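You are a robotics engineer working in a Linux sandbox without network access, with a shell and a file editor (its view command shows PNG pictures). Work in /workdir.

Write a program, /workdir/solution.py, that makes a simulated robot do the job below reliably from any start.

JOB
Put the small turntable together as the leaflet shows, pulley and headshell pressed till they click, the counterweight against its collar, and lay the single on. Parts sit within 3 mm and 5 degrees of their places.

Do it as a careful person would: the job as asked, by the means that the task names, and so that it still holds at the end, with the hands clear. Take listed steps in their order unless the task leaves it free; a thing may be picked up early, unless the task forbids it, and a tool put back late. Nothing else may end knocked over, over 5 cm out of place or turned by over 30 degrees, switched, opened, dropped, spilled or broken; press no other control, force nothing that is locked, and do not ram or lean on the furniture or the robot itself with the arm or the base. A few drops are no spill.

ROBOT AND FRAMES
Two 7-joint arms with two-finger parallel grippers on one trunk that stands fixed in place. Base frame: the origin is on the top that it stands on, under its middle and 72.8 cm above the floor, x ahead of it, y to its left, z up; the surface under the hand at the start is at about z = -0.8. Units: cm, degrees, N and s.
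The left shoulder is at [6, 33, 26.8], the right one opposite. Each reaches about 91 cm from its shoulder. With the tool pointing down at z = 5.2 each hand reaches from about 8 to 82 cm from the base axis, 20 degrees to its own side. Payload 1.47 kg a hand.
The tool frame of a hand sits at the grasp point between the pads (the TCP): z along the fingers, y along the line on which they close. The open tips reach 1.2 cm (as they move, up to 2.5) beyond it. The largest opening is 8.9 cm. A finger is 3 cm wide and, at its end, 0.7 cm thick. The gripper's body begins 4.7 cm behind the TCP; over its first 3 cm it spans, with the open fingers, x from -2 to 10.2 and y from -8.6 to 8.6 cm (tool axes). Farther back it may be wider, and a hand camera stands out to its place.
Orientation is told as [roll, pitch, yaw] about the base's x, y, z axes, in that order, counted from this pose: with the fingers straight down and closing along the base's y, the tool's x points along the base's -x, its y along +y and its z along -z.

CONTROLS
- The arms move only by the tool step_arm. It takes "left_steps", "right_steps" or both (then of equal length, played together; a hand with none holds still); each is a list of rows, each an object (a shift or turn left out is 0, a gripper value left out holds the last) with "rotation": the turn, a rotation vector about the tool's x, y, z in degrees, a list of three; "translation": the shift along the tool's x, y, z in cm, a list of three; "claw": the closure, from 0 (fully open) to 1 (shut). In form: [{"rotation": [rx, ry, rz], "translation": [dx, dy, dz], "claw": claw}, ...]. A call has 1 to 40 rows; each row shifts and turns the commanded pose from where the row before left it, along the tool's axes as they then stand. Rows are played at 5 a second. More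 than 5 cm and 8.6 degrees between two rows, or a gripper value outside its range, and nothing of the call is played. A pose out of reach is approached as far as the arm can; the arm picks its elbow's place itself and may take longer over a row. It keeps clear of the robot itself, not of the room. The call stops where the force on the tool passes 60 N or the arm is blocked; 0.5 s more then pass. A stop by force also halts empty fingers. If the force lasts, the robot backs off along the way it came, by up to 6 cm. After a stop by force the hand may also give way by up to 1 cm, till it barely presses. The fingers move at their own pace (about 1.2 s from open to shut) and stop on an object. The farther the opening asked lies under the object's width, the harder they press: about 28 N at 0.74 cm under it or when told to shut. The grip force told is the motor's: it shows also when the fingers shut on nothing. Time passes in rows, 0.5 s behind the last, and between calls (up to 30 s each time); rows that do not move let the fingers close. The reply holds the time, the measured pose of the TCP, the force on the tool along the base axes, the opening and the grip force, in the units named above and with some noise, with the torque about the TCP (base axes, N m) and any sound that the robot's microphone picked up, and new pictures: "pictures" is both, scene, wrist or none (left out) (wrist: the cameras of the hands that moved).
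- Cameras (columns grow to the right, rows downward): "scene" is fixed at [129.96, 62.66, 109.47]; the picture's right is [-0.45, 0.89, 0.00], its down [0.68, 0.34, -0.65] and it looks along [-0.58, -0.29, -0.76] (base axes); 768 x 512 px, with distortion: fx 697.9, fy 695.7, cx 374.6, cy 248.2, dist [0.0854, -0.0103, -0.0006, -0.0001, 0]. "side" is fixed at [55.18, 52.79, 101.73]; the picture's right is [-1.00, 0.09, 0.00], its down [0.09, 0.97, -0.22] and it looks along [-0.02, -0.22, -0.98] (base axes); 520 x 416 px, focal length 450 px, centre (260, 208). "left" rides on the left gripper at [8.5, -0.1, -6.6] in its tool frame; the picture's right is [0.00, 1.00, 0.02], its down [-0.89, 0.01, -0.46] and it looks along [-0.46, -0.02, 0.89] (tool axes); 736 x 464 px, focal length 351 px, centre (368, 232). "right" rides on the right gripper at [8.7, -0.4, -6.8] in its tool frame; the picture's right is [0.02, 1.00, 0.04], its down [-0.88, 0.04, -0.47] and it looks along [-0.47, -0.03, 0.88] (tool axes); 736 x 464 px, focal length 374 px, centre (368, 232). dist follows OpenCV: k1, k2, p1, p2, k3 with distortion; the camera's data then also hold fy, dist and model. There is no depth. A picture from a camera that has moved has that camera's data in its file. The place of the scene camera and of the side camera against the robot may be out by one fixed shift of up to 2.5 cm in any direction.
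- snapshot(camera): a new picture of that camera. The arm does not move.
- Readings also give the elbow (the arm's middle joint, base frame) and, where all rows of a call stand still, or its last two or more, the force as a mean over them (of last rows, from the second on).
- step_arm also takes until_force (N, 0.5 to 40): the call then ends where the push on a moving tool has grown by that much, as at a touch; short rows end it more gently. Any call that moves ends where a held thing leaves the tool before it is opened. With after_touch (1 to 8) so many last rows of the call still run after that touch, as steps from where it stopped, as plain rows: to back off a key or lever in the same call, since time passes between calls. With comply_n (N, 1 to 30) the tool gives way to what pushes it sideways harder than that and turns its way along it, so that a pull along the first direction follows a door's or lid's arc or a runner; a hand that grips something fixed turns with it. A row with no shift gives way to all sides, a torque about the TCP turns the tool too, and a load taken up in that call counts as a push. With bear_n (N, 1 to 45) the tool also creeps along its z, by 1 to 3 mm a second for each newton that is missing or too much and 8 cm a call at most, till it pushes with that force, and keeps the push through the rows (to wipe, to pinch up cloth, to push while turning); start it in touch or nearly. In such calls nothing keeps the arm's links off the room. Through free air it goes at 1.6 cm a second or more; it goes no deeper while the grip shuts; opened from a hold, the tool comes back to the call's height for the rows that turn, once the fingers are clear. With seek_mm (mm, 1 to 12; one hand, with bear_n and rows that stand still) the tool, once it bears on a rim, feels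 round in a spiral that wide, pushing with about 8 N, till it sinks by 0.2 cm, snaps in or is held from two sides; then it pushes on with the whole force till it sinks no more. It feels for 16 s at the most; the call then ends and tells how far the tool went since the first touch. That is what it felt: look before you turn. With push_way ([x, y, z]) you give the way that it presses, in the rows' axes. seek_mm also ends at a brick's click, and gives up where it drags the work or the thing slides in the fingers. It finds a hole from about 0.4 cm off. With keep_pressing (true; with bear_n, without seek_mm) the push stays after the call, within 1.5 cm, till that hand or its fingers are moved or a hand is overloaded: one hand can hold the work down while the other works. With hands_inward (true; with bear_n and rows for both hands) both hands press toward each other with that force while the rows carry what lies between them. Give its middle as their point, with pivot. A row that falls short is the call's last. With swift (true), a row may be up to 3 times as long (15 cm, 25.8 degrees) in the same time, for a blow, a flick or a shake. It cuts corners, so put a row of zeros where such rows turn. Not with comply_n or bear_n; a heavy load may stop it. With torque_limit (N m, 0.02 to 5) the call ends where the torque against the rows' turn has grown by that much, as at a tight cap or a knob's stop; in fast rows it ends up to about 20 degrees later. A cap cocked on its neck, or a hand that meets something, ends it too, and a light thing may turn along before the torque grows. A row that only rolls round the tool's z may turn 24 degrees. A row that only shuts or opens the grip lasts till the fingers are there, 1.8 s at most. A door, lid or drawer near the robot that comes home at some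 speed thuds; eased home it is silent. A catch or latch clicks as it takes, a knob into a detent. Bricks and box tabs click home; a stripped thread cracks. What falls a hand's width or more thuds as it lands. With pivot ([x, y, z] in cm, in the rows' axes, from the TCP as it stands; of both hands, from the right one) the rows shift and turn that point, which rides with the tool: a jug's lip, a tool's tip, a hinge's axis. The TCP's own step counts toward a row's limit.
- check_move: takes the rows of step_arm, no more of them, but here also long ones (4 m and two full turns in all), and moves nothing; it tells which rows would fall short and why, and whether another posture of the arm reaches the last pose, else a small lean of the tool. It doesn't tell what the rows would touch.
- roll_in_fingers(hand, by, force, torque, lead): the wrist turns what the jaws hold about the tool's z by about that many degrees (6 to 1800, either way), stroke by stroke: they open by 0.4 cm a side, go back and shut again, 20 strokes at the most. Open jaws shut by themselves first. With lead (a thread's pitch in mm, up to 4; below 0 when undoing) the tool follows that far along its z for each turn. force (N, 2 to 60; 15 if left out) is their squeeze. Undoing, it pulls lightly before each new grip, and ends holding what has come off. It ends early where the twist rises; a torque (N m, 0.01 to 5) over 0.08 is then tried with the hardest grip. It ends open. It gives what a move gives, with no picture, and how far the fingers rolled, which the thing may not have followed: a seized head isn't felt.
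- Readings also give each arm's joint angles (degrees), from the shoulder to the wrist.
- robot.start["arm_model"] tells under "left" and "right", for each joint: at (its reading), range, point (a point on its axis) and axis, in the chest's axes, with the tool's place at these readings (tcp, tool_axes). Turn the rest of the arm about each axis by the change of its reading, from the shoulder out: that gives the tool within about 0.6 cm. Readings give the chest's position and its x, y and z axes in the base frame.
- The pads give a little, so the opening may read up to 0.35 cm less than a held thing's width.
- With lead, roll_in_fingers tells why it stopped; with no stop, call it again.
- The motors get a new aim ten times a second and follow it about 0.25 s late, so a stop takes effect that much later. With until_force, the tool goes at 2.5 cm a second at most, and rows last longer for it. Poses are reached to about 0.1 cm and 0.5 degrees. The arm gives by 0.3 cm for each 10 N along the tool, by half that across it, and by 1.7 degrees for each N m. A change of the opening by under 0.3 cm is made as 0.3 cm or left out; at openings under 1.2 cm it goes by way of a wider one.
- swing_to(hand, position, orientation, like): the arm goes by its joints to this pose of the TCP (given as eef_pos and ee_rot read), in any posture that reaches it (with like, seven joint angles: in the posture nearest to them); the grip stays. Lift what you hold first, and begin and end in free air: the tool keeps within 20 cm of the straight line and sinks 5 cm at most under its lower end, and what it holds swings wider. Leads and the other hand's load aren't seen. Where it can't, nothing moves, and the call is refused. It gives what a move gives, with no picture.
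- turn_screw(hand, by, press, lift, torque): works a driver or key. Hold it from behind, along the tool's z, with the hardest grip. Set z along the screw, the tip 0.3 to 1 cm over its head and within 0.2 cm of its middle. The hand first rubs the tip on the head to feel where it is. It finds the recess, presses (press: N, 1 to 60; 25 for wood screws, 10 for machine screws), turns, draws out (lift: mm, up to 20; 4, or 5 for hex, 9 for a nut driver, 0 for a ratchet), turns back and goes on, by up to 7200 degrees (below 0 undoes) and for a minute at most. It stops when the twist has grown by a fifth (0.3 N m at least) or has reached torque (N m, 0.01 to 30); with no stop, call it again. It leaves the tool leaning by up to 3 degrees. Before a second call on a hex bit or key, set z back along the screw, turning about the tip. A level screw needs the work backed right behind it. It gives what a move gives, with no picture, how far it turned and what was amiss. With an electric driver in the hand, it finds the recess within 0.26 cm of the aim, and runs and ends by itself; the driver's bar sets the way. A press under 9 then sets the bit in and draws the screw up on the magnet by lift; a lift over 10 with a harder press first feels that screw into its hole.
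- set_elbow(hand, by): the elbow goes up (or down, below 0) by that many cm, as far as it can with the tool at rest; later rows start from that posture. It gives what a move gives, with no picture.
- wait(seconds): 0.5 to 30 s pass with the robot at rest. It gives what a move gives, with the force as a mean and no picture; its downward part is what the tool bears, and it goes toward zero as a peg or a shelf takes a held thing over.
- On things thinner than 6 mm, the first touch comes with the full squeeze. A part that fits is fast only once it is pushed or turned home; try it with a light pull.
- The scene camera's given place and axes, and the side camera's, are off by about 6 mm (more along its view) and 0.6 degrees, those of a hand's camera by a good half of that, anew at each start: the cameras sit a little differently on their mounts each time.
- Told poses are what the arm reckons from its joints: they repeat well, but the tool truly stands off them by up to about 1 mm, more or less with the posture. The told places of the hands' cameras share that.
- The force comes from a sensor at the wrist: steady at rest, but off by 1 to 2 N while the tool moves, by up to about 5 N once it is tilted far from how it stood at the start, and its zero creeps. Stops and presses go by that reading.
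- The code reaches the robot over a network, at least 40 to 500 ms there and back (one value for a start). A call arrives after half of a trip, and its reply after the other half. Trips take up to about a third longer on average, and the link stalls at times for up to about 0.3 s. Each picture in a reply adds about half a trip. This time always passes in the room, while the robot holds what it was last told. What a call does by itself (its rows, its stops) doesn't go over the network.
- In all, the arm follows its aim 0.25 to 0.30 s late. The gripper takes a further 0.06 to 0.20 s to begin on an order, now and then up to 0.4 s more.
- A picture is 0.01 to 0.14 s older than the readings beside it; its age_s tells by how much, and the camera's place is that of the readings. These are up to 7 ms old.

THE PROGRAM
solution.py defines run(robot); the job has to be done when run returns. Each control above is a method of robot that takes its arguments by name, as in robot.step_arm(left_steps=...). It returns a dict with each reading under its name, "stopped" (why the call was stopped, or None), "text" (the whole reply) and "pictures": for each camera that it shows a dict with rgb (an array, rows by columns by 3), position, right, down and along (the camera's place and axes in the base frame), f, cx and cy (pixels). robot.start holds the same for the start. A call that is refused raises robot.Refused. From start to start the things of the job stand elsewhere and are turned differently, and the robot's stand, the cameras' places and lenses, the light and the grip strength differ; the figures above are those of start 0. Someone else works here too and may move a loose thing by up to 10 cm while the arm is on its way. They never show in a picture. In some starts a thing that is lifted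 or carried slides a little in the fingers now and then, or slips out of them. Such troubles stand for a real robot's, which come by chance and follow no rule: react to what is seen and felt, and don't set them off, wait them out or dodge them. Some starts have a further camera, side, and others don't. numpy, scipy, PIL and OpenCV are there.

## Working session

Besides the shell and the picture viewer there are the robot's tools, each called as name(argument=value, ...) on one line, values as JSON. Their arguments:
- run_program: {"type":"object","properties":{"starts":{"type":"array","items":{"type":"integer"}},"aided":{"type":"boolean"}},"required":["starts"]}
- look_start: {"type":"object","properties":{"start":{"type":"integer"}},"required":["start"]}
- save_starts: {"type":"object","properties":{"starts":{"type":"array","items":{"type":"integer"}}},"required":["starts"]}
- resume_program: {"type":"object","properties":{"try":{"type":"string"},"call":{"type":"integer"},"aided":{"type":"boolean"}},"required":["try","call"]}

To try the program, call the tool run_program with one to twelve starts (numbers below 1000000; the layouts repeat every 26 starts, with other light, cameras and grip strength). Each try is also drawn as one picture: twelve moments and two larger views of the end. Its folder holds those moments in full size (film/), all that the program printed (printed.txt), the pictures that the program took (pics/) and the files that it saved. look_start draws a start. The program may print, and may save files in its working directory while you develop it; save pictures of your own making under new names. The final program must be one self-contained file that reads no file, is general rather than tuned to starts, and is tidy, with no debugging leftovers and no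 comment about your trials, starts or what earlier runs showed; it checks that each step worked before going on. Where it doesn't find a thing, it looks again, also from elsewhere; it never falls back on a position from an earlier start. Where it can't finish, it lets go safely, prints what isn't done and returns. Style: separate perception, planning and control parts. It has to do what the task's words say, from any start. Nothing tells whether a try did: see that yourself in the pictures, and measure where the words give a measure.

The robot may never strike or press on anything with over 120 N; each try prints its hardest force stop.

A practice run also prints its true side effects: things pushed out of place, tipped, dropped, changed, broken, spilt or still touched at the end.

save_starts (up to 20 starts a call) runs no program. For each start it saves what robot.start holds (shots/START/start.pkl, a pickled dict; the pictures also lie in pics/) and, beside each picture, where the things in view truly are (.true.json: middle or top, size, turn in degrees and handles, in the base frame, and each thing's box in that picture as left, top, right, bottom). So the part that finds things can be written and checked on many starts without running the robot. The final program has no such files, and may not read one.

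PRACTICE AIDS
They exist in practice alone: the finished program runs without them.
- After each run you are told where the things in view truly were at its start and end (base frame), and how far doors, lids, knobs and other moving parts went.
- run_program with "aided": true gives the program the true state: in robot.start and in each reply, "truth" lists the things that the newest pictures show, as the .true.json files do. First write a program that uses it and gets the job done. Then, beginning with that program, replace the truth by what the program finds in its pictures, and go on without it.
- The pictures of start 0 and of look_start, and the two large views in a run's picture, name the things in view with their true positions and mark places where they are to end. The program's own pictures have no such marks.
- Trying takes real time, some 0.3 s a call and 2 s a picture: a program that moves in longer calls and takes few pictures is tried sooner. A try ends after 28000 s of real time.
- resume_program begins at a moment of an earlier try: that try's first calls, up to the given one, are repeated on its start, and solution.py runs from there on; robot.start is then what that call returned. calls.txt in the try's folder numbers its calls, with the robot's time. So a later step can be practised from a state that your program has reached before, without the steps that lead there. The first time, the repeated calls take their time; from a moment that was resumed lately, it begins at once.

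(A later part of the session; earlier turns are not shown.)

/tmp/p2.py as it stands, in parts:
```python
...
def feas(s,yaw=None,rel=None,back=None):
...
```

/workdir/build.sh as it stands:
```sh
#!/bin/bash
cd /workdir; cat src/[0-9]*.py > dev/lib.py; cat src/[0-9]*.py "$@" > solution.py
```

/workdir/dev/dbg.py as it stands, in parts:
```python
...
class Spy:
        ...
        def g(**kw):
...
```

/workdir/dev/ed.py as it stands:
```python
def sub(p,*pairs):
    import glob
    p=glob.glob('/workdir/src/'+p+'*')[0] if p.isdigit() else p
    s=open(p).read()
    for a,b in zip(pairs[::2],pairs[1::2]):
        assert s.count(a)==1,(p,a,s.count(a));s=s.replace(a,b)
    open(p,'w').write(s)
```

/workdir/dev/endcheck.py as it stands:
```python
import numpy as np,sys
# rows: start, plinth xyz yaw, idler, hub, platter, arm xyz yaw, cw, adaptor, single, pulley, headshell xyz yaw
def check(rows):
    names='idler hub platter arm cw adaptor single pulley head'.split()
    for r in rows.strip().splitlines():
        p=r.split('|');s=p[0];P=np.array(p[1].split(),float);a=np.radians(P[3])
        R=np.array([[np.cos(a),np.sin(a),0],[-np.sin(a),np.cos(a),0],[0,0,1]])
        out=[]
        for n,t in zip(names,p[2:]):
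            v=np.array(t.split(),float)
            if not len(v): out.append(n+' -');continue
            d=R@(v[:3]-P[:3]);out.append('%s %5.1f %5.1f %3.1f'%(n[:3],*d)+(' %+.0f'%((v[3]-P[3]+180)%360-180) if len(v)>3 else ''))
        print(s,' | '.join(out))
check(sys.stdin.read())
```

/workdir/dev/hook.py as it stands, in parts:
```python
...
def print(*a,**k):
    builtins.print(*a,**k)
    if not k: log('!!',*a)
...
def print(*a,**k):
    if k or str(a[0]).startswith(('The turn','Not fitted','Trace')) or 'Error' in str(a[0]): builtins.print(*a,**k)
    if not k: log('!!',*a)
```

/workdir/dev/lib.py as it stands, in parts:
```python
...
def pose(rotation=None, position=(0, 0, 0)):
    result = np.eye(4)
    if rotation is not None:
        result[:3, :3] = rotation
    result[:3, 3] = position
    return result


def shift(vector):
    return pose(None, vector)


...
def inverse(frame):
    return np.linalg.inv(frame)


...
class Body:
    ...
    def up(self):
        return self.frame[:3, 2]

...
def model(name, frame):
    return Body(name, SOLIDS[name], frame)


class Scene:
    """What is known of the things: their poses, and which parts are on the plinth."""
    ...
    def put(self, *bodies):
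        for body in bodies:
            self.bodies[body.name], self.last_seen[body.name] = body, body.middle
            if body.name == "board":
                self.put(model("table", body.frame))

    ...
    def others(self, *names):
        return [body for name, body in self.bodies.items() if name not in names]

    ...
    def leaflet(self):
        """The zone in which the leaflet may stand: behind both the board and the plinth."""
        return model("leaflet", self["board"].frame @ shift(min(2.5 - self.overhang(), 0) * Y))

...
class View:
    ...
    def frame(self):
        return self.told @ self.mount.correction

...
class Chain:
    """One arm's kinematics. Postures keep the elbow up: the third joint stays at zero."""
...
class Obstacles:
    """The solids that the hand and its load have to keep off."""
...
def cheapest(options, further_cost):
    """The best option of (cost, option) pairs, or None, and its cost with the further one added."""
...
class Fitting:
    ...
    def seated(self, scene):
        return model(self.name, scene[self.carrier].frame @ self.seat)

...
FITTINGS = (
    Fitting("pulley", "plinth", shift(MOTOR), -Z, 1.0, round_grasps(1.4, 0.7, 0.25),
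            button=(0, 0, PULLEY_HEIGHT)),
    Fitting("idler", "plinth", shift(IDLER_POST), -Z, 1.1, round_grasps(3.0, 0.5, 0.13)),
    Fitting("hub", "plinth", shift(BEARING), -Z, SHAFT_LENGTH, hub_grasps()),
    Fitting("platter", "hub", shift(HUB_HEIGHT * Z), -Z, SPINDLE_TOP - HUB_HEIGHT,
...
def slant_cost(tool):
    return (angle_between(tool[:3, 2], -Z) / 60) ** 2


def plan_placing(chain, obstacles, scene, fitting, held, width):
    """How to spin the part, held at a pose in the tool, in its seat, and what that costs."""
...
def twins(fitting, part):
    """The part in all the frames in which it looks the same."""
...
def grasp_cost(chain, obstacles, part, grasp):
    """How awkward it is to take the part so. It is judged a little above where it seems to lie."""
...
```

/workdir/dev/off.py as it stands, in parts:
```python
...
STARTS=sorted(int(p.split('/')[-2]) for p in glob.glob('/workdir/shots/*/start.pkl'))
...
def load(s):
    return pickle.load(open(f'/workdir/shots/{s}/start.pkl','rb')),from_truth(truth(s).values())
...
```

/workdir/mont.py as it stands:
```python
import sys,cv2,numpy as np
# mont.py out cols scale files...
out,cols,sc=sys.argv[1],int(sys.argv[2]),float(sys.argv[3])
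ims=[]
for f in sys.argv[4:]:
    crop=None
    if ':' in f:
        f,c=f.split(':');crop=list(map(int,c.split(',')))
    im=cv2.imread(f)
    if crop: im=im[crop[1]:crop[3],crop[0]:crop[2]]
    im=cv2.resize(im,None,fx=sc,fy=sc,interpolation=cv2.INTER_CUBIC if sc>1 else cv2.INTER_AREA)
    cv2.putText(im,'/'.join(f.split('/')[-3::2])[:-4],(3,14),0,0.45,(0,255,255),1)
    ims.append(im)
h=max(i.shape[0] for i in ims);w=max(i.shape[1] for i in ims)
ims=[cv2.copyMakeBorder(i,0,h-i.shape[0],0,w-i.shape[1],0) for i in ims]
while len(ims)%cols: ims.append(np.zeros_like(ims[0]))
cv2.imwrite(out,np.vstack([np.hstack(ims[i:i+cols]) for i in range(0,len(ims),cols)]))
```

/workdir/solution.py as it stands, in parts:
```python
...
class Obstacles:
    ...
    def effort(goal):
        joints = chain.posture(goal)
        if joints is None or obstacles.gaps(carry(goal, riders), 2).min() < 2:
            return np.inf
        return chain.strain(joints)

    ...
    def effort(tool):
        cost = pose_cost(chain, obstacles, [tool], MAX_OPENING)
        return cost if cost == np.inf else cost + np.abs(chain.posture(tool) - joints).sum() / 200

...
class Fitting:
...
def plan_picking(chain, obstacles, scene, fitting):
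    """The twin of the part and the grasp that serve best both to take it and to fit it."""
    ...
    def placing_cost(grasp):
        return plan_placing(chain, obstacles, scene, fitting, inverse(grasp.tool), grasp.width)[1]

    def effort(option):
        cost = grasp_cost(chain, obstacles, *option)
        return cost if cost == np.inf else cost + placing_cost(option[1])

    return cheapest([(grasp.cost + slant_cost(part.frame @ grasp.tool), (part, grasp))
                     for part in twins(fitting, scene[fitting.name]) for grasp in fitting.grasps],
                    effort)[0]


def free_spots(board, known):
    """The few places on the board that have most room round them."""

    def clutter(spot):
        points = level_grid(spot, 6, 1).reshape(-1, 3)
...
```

View /workdir/pics/m0.png

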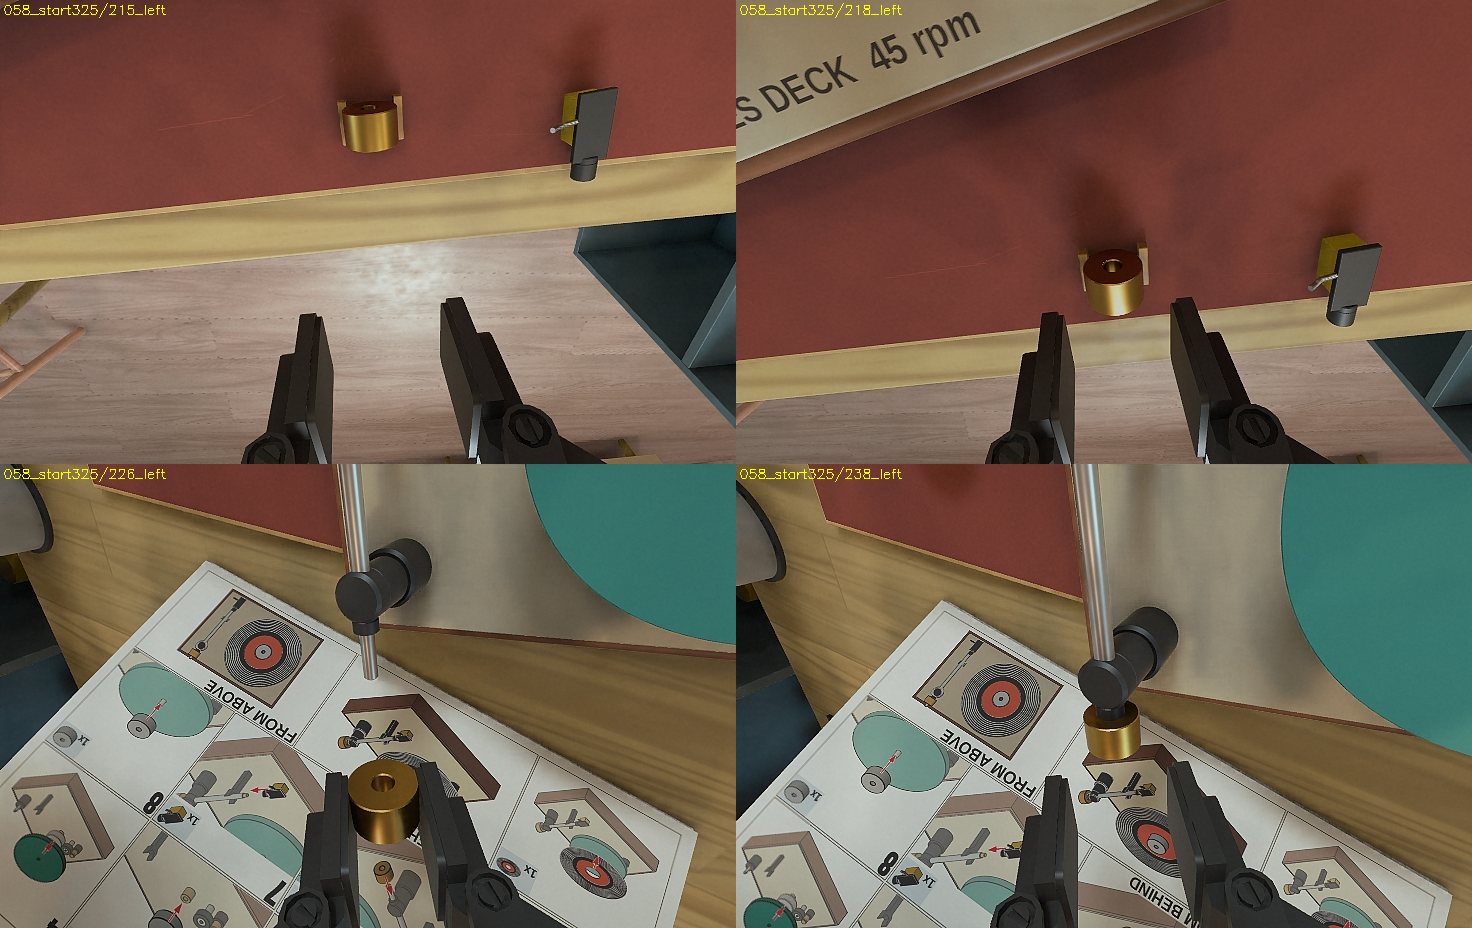

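View /workdir/pics/m1.png

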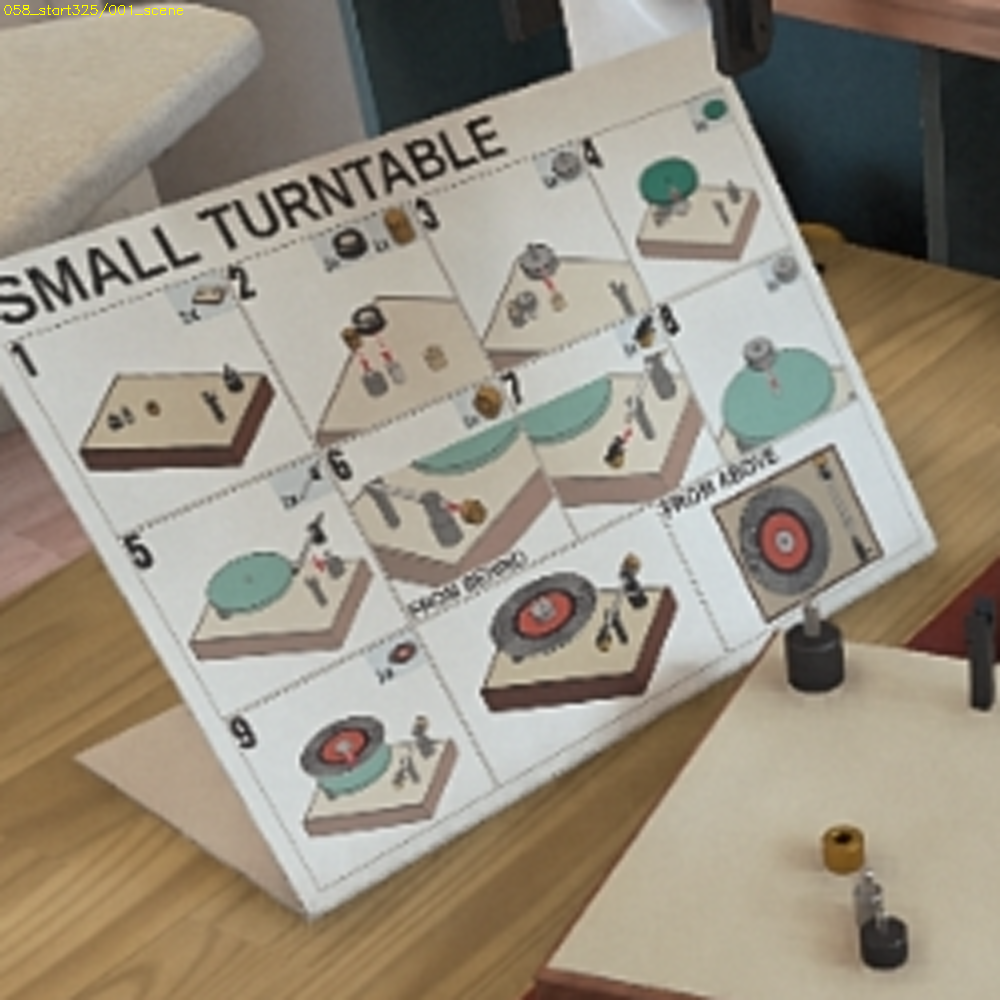

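```bash
cd /workdir && cat dev/p2.py; grep -n "def cheapest" -A16 src/*.py; grep -n "def pose_cost" -A20 src/*.py; ls runs/058_start328/pics/*.png | sed 's/.*\///' | tr '\n' ' '; awk '{if(NR>1 && $2-p>9) print $0, $2-p; p=$2}' runs/058_start328/calls.txt
```

```text
exec(open('/workdir/dev/off.py').read())
for s in eval(sys.argv[1]):
    d,B=load(s);S=Scene();S.put(*B.values());L=Chain(d,'left');R=Chain(d,'right')
    class RR: start=d
    ra,la=Arm(RR,'right'),Arm(RR,'left');bd=S['board'].frame;LK=plan_lookout(R,ra.camera,ra.joints,Obstacles([model('leaflet',bd)]),*carry(bd,[(-14,-30,45),(0,-3,6)]))
    for f in FITTINGS[:7]: S.put(f.seated(S));S.assembled.append(f.name)
    def ob(c,T,*ign): return Obstacles([*S.others(*ign),model('leaflet',bd),Body('h',hand_solids(0.),T@shift(2*Z)),c.body(c.posture(T))])
    LP=plan_viewpoint(L,la.camera,ob(R,LK),carry(bd,(-27,9,0)),31,70,0)
    way=f.direction(S);(P,PP),(H,HP)=((R,LK),(L,LP)) if way[1]>.5 else ((L,LP),(R,LK))
    G=plan_pressing(P,ob(H,HP,f.name),PP,S,f)
    if G is None: print(s,'no press');continue
    Bf=shift(-2*way)@G;r1=plan_route(P,P.posture(PP),PP,Bf,hand_skin(0),ob(H,HP));LL=P.body(P.posture(Bf))
    K=plan_steadying(H,ob(P,Bf),S['plinth'],LL)
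    if K is None: print(s,'no hold');continue
    q=H.posture(HP);rt=plan_route(H,q,HP,K@shift(-7*Z),hand_skin(0),ob(P,Bf));m=h=99
    for p_ in rt or []: q=H.solve(p_,q);m=min(m,LL.distance(np.concatenate([np.linspace(*l,8) for l in H.links(q)])).min()-7);h=min(h,LL.distance(carry(p_,hand_skin(0))).min())
    print(s,P is R,'roll %.0f side %.0f'%(angle_between(G[:3,2],-Z),angle_between(G[:3,0],way)),r1 and len(r1),len(plan_route(P,P.posture(Bf),Bf,PP,hand_skin(0),ob(H,HP)) or []),'[%s l%.0f link %.0f hand %.0f]'%(carry(inverse(S['plinth'].frame)@K,2.4*Z)[:2].round(),angle_between(K[:3,2],-Z),m,h),flush=True)
src/42_views.py:1:def cheapest(options, further_cost):
src/42_views.py-2-    """The best option of (cost, option) pairs, or None, and its cost with the further one added."""
src/42_views.py-3-    best, best_cost = None, np.inf
src/42_views.py-4-    for cost, option in sorted(options, key=lambda pair: pair[0]):
src/42_views.py-5-        if cost > best_cost - 0.1:
src/42_views.py-6-            break
src/42_views.py-7-        cost += further_cost(option)
src/42_views.py-8-        if cost < best_cost:
src/42_views.py-9-            best, best_cost = option, cost
src/42_views.py-10-    return best, best_cost
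src/42_views.py-11-
src/42_views.py-12-
src/42_views.py-13-def aimed(camera, tool, target, distance, raised=8):
src/42_views.py-14-    """The tool shifted till its camera sees the target, some degrees over the picture's middle."""
src/42_views.py-15-    return shift(target - carry(tool @ camera @ turn(X, raised), distance * Z)) @ tool
src/42_views.py-16-
src/42_views.py-17-
src/42_views.py:18:def pose_cost(chain, obstacles, poses, opening):
src/42_views.py-19-    """How awkward it is for the hand to pass through the poses."""
src/42_views.py-20-    crowding = obstacles.crowding(hand_skin(opening), poses)
src/42_views.py-21-    joints = chain.posture(poses[0]) if crowding < np.inf else None
src/42_views.py-22-    if joints is None:
src/42_views.py-23-        return np.inf
src/42_views.py-24-    return crowding + chain.trace(poses, joints) + (joints[6] / 200) ** 2
src/42_views.py-25-
src/42_views.py-26-
src/42_views.py-27-def plan_viewpoint(chain, camera, obstacles, target, distance, side, lean):
src/42_views.py-28-    """A tool pose that looks at the target, as near to the wished side and lean as is easy."""
src/42_views.py-29-    outward = np.cross(target - chain.shoulder, Z)
src/42_views.py-30-    options = [((swing / 45) ** 2 + (tilt / 30) ** 2,
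src/42_views.py-31-                aimed(camera, turn(outward, tilt) @ tool_pose(ORIGIN, side + swing, lean),
src/42_views.py-32-                      target, distance))
src/42_views.py-33-               for swing, tilt in product(range(-180, 180, 30), range(-30, 61, 15))]
src/42_views.py-34-    return cheapest(options, lambda tool: 3 * pose_cost(chain, obstacles, [tool], MAX_OPENING))[0]
src/42_views.py-35-
src/42_views.py-36-
src/42_views.py-37-def plan_close_look(chain, camera, obstacles, riders, tool, part):
src/42_views.py-38-    """A pose, turned like the tool, from which the camera looks past the fingers at the part."""
000_left.png 000_right.png 000_scene.png 000_side.png 001_scene.png 002_left.png 003_side.png 010_left.png 014_left.png 017_left.png 020_left.png 025_left.png 028_left.png 030_left.png 033_left.png 036_right.png 040_left.png 043_left.png 070_left.png 075_left.png 078_left.png 082_left.png 086_left.png 094_left.png 097_left.png 108_left.png 130_left.png 134_left.png 142_left.png 144_left.png 159_left.png 163_left.png 166_left.png 174_left.png 177_left.png 187_left.png 194_left.png 197_left.png 204_right.png 206_right.png 209_right.png 217_right.png 222_right.png 232_left.png 235_left.png 242_left.png 245_left.png 256_left.png 261_left.png 264_left.png 273_left.png 275_left.png 290_left.png 293_left.png 296_left.png 307_right.png 310_left.png 312_left.png 314_left.png 318_left.png 321_left.png 328_left.png 330_left.png 376_left.png 379_left.png 382_left.png 390_left.png 392_left.png 399_left.png 403_left.png 406_left.png 413_right.png 415_right.png 417_right.png 426_right.png 430_right.png 433_left.png 435_left.png 437_left.png 27 63.0 s swing_to 19.3
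301 612.6 s step_arm 19.5
```

```bash
cd /workdir; P=runs/058_start328/pics; python3 mont.py pics/m0.png 3 0.7 $P/293_left.png $P/296_left.png $P/310_left.png $P/318_left.png $P/321_left.png $P/328_left.png $P/330_left.png $P/376_left.png $P/437_left.png; sed -n 255,275p runs/058_start328/calls.txt | tr '\n' ';'; cat dev/off.py; cat /tmp/p2.py
```

```text
255 512.1 s step_arm;256 513.3 s step_arm;257 514.5 s step_arm;258 517.5 s step_arm;259 519.5 s step_arm;260 521.0 s step_arm;261 522.8 s step_arm;262 526.0 s step_arm;263 528.9 s wait;264 529.4 s snapshot;265 532.3 s step_arm;266 534.2 s step_arm;267 534.7 s snapshot;268 537.9 s step_arm;269 538.3 s snapshot;270 541.4 s step_arm;271 541.9 s snapshot;272 546.6 s step_arm;273 550.3 s step_arm;274 550.8 s snapshot;275 552.7 s step_arm;import sys;sys.path.insert(0,'/workdir/dev')
from lib import *
import pickle,json,glob,time
from viz import overlay,fit_dims
from rect import tile,rect
exec(open('/workdir/dev/dbg.py').read().split('VIEWLOG=[]')[0])
STARTS=sorted(int(p.split('/')[-2]) for p in glob.glob('/workdir/shots/*/start.pkl'))
def truth(s):
    T={}
    for f in glob.glob(f'/workdir/shots/{s}/pics/*.true.json'):
        for t in json.load(open(f))['things']: T[t['name']]=t
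    return T
def load(s):
    return pickle.load(open(f'/workdir/shots/{s}/start.pkl','rb')),from_truth(truth(s).values())
def views_of(run,mount=None):
    f=glob.glob(f'/workdir/runs/{run}*/log.pkl')[0];V,extra=pickle.load(open(f,'rb'));out=[]
    for p,c,fs in V:
        m=mount or Mount()
        if not mount: m.correction=c
        if not isinstance(p['rgb'],np.ndarray) or p['rgb'].ndim<3: p['rgb']=cv2.imdecode(np.asarray(p['rgb']),1)
        out.append(View(p,m,[Body(n,hand_solids(o)[:k],fr) if n in('fingers','hand') else model(n,fr) for n,fr,o,k in fs]))
    return out,extra
SURVEYS=(0,27,2,3,31,6,58,7,8,9,11,38)
def survey_of(s):
    m=Mount();raw,_=pickle.load(open(f'/workdir/runs/009_start{s}/log.pkl','rb'))
    V=[View({**p,'rgb':cv2.imdecode(p['rgb'],1)},m,[Body(n,hand_solids(o)[:k],fr) for n,fr,o,k in fs]) for p,c,fs in raw[-9:-1]]
    m.correction,bs=pickle.load(open('/workdir/dev/survey.pkl','rb'))[s];S=Scene();S.put(*[model(*b) for b in bs])
    m.deck=np.median(hues(np.concatenate([main_colours(S["plinth"],v) for v in V])),0);return V,S
def state_of(run,tag,name,nth=0):
    V,ST=views_of(run);st=[s for s in ST if s[1].startswith(tag) and s[2]==name][nth]
    S=Scene();S.put(*[model(n,f) for n,f in st[3] if n!='table']);S.assembled=st[4]
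    start=pickle.load(open('/workdir/shots/0/start.pkl','rb'))
    class A: pass
    a=A();a.n=st[0];a.held=st[5] and model(*st[5]);a.aim,a.tool,a.corr,a.deck,a.rcorr,a.rtool=st[6:12]
    a.chain=Chain(start,'left');a.rchain=Chain(start,'right');a.V=V;a.S=S
    a.obst=lambda *ig:Obstacles([model('mast',pose()),model('pillar',shift((6,33,0))),*S.others(*ig),Body('hand',hand_solids(8.9),a.rtool),model('leaflet',S['board'].frame)])
    return a
def why(a,name,part,grasp):
    bodies=[*a.S.others(name),Body('hand',hand_solids(8.9),a.rtool),model('leaflet',a.S['board'].frame)]
    path=grasp.path(part)
    g=min((min(Obstacles([b]).gaps(carry(f,hand_skin(grasp.opening)),2).min() for f in path),b.name) for b in bodies)
    q=a.chain.posture(path[0])
    return '%s %.2f q%s %s'%(g[1],g[0],None if q is None else q.round().astype(int),'' if q is None else round(a.chain.trace(path,q),1))
exec(open('/workdir/dev/off.py').read())
def feas(s,yaw=None,rel=None,back=None):
    d,B=load(s);S=Scene();S.put(*B.values());L=Chain(d,'left');R=Chain(d,'right');o=[];t=time.time();bf=S['board'].frame
    if yaw is not None: S.put(model('plinth',bf@shift((*rel,0))@turn(Z,yaw)))
    leaf=model('leaflet',bf@shift(-back*Y)) if back is not None else S.leaflet()
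    trunk=[model('mast',pose()),model('pillar',shift((6,33,0))),leaf]
    for f in FITTINGS:
        obs=Obstacles([*S.others(f.name),*trunk])
        p=plan_picking(L,obs,S,f) if f.name in S else None
        if p is None: o.append(f.name[:3]+' NONE');g=f.grasps[0]
        else: g=p[1];o.append('%s g%d %.0f'%(f.name[:3],f.grasps.index(g),grasp_cost(L,obs,*p)))
        sp,c=plan_placing(L,obs,S,f,inverse(g.tool),g.width);o[-1]+='/%.0f'%c
        if not f.goes_down and sp is not None:
            T=f.tool_at(S,sp,inverse(g.tool),0);P,H=L,R;o[-1]+=' side%.0f'%heading(T[:3,0])
            Ts=[T]
            if f.button:
                if (f.seated(S).middle-S['plinth'].position)[1]<0: P,H=R,L;Ts=[]
                Ts.append(plan_pressing(P,obs,T,S,f))
            for T in Ts:
                if T is None: o[-1]+=' [no press]';continue
                limbs=P.body(P.posture(T))
                ob=Obstacles([*S.others(f.name),*trunk,Body('h',hand_solids(2.),T@shift(2*Z)),limbs])
                G=plan_steadying(H,ob,S['plinth'],limbs)
                if G is None: o[-1]+=' [no hold]'
                else: o[-1]+=' [%s l%.0f]'%(carry(inverse(S['plinth'].frame)@G,2.4*Z)[:2].round(),angle_between(G[:3,2],-Z))
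        S.put(f.seated(S));S.assembled.append(f.name)
    print(s,yaw,back,'%.0fs'%(time.time()-t),' | '.join(o),flush=True)
```

View /workdir/pics/m0.png

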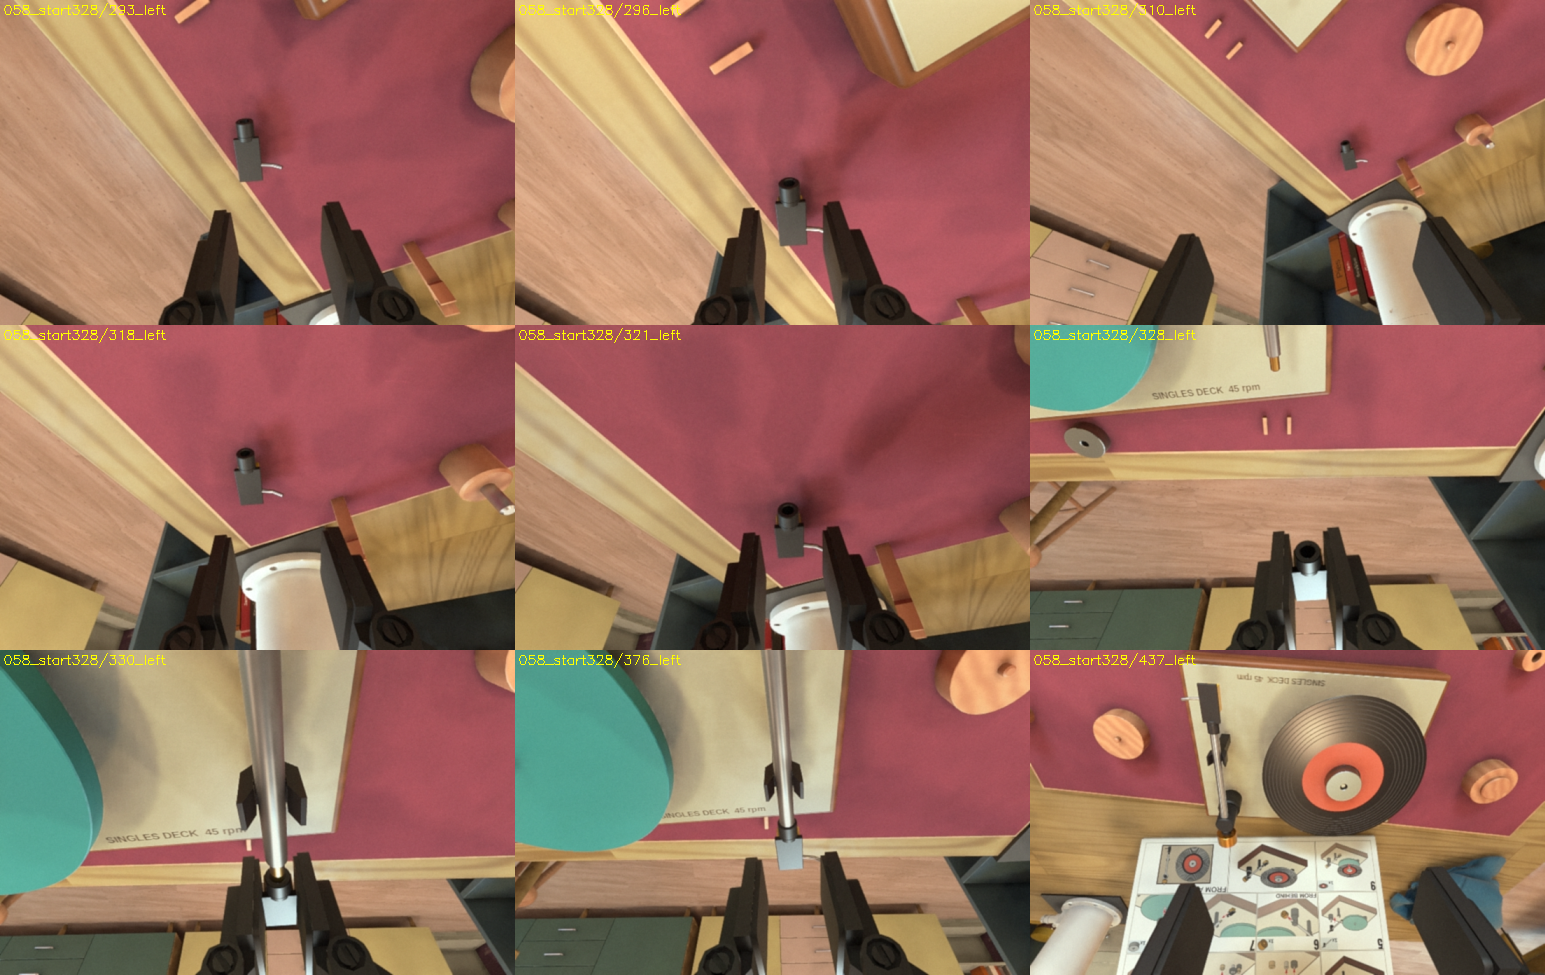

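save_starts(starts=[13,14,15,16,17,18,19,20,21,22,23,24])

```text
shots/13: start.pkl, pics/000_scene.true.json, pics/000_right.true.json, pics/000_left.true.json, pics/000_side.true.json
shots/14: start.pkl, pics/000_scene.true.json, pics/000_right.true.json, pics/000_left.true.json, pics/000_side.true.json
shots/15: start.pkl, pics/000_scene.true.json, pics/000_right.true.json, pics/000_left.true.json, pics/000_side.true.json
shots/16: start.pkl, pics/000_scene.true.json, pics/000_right.true.json, pics/000_left.true.json, pics/000_side.true.json
shots/17: start.pkl, pics/000_scene.true.json, pics/000_right.true.json, pics/000_left.true.json, pics/000_side.true.json
shots/18: start.pkl, pics/000_scene.true.json, pics/000_right.true.json, pics/000_left.true.json, pics/000_side.true.json
shots/19: start.pkl, pics/000_scene.true.json, pics/000_right.true.json, pics/000_left.true.json, pics/000_side.true.json
shots/20: start.pkl, pics/000_scene.true.json, pics/000_right.true.json, pics/000_left.true.json, pics/000_side.true.json
shots/21: start.pkl, pics/000_scene.true.json, pics/000_right.true.json, pics/000_left.true.json, pics/000_side.true.json
shots/22: start.pkl, pics/000_scene.true.json, pics/000_right.true.json, pics/000_left.true.json, pics/000_side.true.json
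shots/23: start.pkl, pics/000_scene.true.json, pics/000_right.true.json, pics/000_left.true.json, pics/000_side.true.json
shots/24: start.pkl, pics/000_scene.true.json, pics/000_right.true.json, pics/000_left.true.json, pics/000_side.true.json
```

```bash
cd /workdir && cat > /tmp/cw.py <<'EOF'
exec(open('/workdir/dev/off.py').read())
seen=set()
for s in STARTS:
    if s%26 in seen: continue
    d,B=load(s)
    if 'counterweight' not in B or 'plinth' not in B: continue
    seen.add(s%26)
    S=Scene();S.put(*B.values());L=Chain(d,'left')
    trunk=[model('mast',pose()),model('pillar',shift((6,33,0))),S.leaflet()]
    for f in FITTINGS[:5]: S.put(f.seated(S));S.assembled.append(f.name)
    f=FITTINGS[5];obs=Obstacles([*S.others(f.name),*trunk]);out=[]
    pc=lru_cache(None)(lambda g:plan_placing(L,obs,S,f,inverse(g.tool),g.width)[1])
    def eff(o):
        c=grasp_cost(L,obs,*o);return c if c==np.inf else c+pc(o[1])
    for sign in (-1,1):
        b,c=cheapest([(g.cost+slant_cost(p.frame@g.tool),(p,g)) for p in twins(f,S[f.name]) for g in f.grasps if sign*p.up@S['board'].frame[:3,1]>0],eff)
        out.append('%.1f g%s'%(c,b and f.grasps.index(b[1])))
    print(s,s%26,out,flush=True)
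EOF
python3 /tmp/cw.py
```

```text
0 0 ['5.6 g0', '5.8 g0']
1 1 ['5.9 g0', '6.7 g0']
2 2 ['6.1 g0', '6.1 g0']
3 3 ['5.7 g0', '7.1 g1']
4 4 ['5.8 g0', '9.1 g1']
5 5 ['5.7 g0', '7.1 g1']
6 6 ['5.5 g0', '7.7 g1']
7 7 ['5.7 g0', '7.1 g1']
8 8 ['3.5 g3', '5.5 g3']
9 9 ['5.8 g0', '9.0 g0']
10 10 ['5.9 g0', '7.1 g1']
11 11 ['5.8 g0', '7.6 g1']
12 12 ['5.7 g3', '6.8 g1']
13 13 ['6.1 g0', '6.1 g0']
14 14 ['5.7 g0', '9.8 g0']
15 15 ['5.8 g3', '7.2 g1']
16 16 ['5.9 g3', '7.2 g1']
17 17 ['5.9 g3', '7.1 g1']
18 18 ['5.8 g0', '7.7 g1']
19 19 ['5.7 g3', '7.1 g1']
20 20 ['5.8 g3', '7.2 g1']
21 21 ['5.8 g3', '7.2 g1']
22 22 ['5.5 g0', '6.4 g1']
23 23 ['5.8 g3', '7.1 g1']
24 24 ['5.6 g0', '11.3 g0']
25 25 ['5.8 g3', '5.8 g3']
```

```bash
cd /workdir && cat > /tmp/e.py <<'EOF'
exec(open('dev/ed.py').read())
sub('47', '''    def effort(option):
        cost = grasp_cost(chain, obstacles, *option)
        return cost if cost == np.inf else cost + placing_cost(option[1])

    return cheapest([(grasp.cost + slant_cost(part.frame @ grasp.tool), (part, grasp))
                     for part in twins(fitting, scene[fitting.name]) for grasp in fitting.grasps],
                    effort)[0]
''', '''    def effort(option):
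        cost = grasp_cost(chain, obstacles, *option)
        return cost if cost == np.inf else cost + placing_cost(option[1])

    def reversal_cost(part):
        """A part that fits either way round is best taken the way the board lays it out."""
        return 4 * (fitting.reversible and part.up @ scene["board"].frame[:3, 1] > 0)

    options = [(grasp.cost + slant_cost(part.frame @ grasp.tool) + reversal_cost(part),
                (part, grasp))
               for part in twins(fitting, scene[fitting.name]) for grasp in fitting.grasps]
    return cheapest(options, effort)[0]
''')
EOF
python3 /tmp/e.py && ./build.sh && awk 'length>100' solution.py | head; cat > /tmp/t.py <<'EOF'
exec(open('/tmp/p2.py').read())
for s in (0,2,13,25):
    d,B=load(s);S=Scene();S.put(*B.values());L=Chain(d,'left')
    for f in FITTINGS[:5]: S.put(f.seated(S));S.assembled.append(f.name)
    f=FITTINGS[5];obs=Obstacles([*S.others(f.name),model('mast',pose()),model('pillar',shift((6,33,0))),S.leaflet()])
    p,g=plan_picking(L,obs,S,f);print(s,p.up.round(2),f.grasps.index(g))
feas(13)
EOF
python3 /tmp/t.py
```

```text
0 [-0. -1. -0.] 0
2 [ 0.05 -1.   -0.  ] 0
13 [-0.09 -1.   -0.  ] 0
25 [ 0.07 -1.   -0.  ] 3
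13 None None 88s pul g0 3/1 | idl g0 4/0 | hub g2 0/0 | pla g0 3/3 | ton g1 1/1 | cou g0 3/1 side98 [no hold] | hea g2 1/1 side-82 [[2. 8.] l15] [[2. 8.] l15] | ada g0 2/1 | sin g0 0/4
```

```bash
cd /workdir && cp solution.py dev/solution_059.py && rm -rf dev/src_059 && cp -r src dev/src_059
```

```text
(no output)
```

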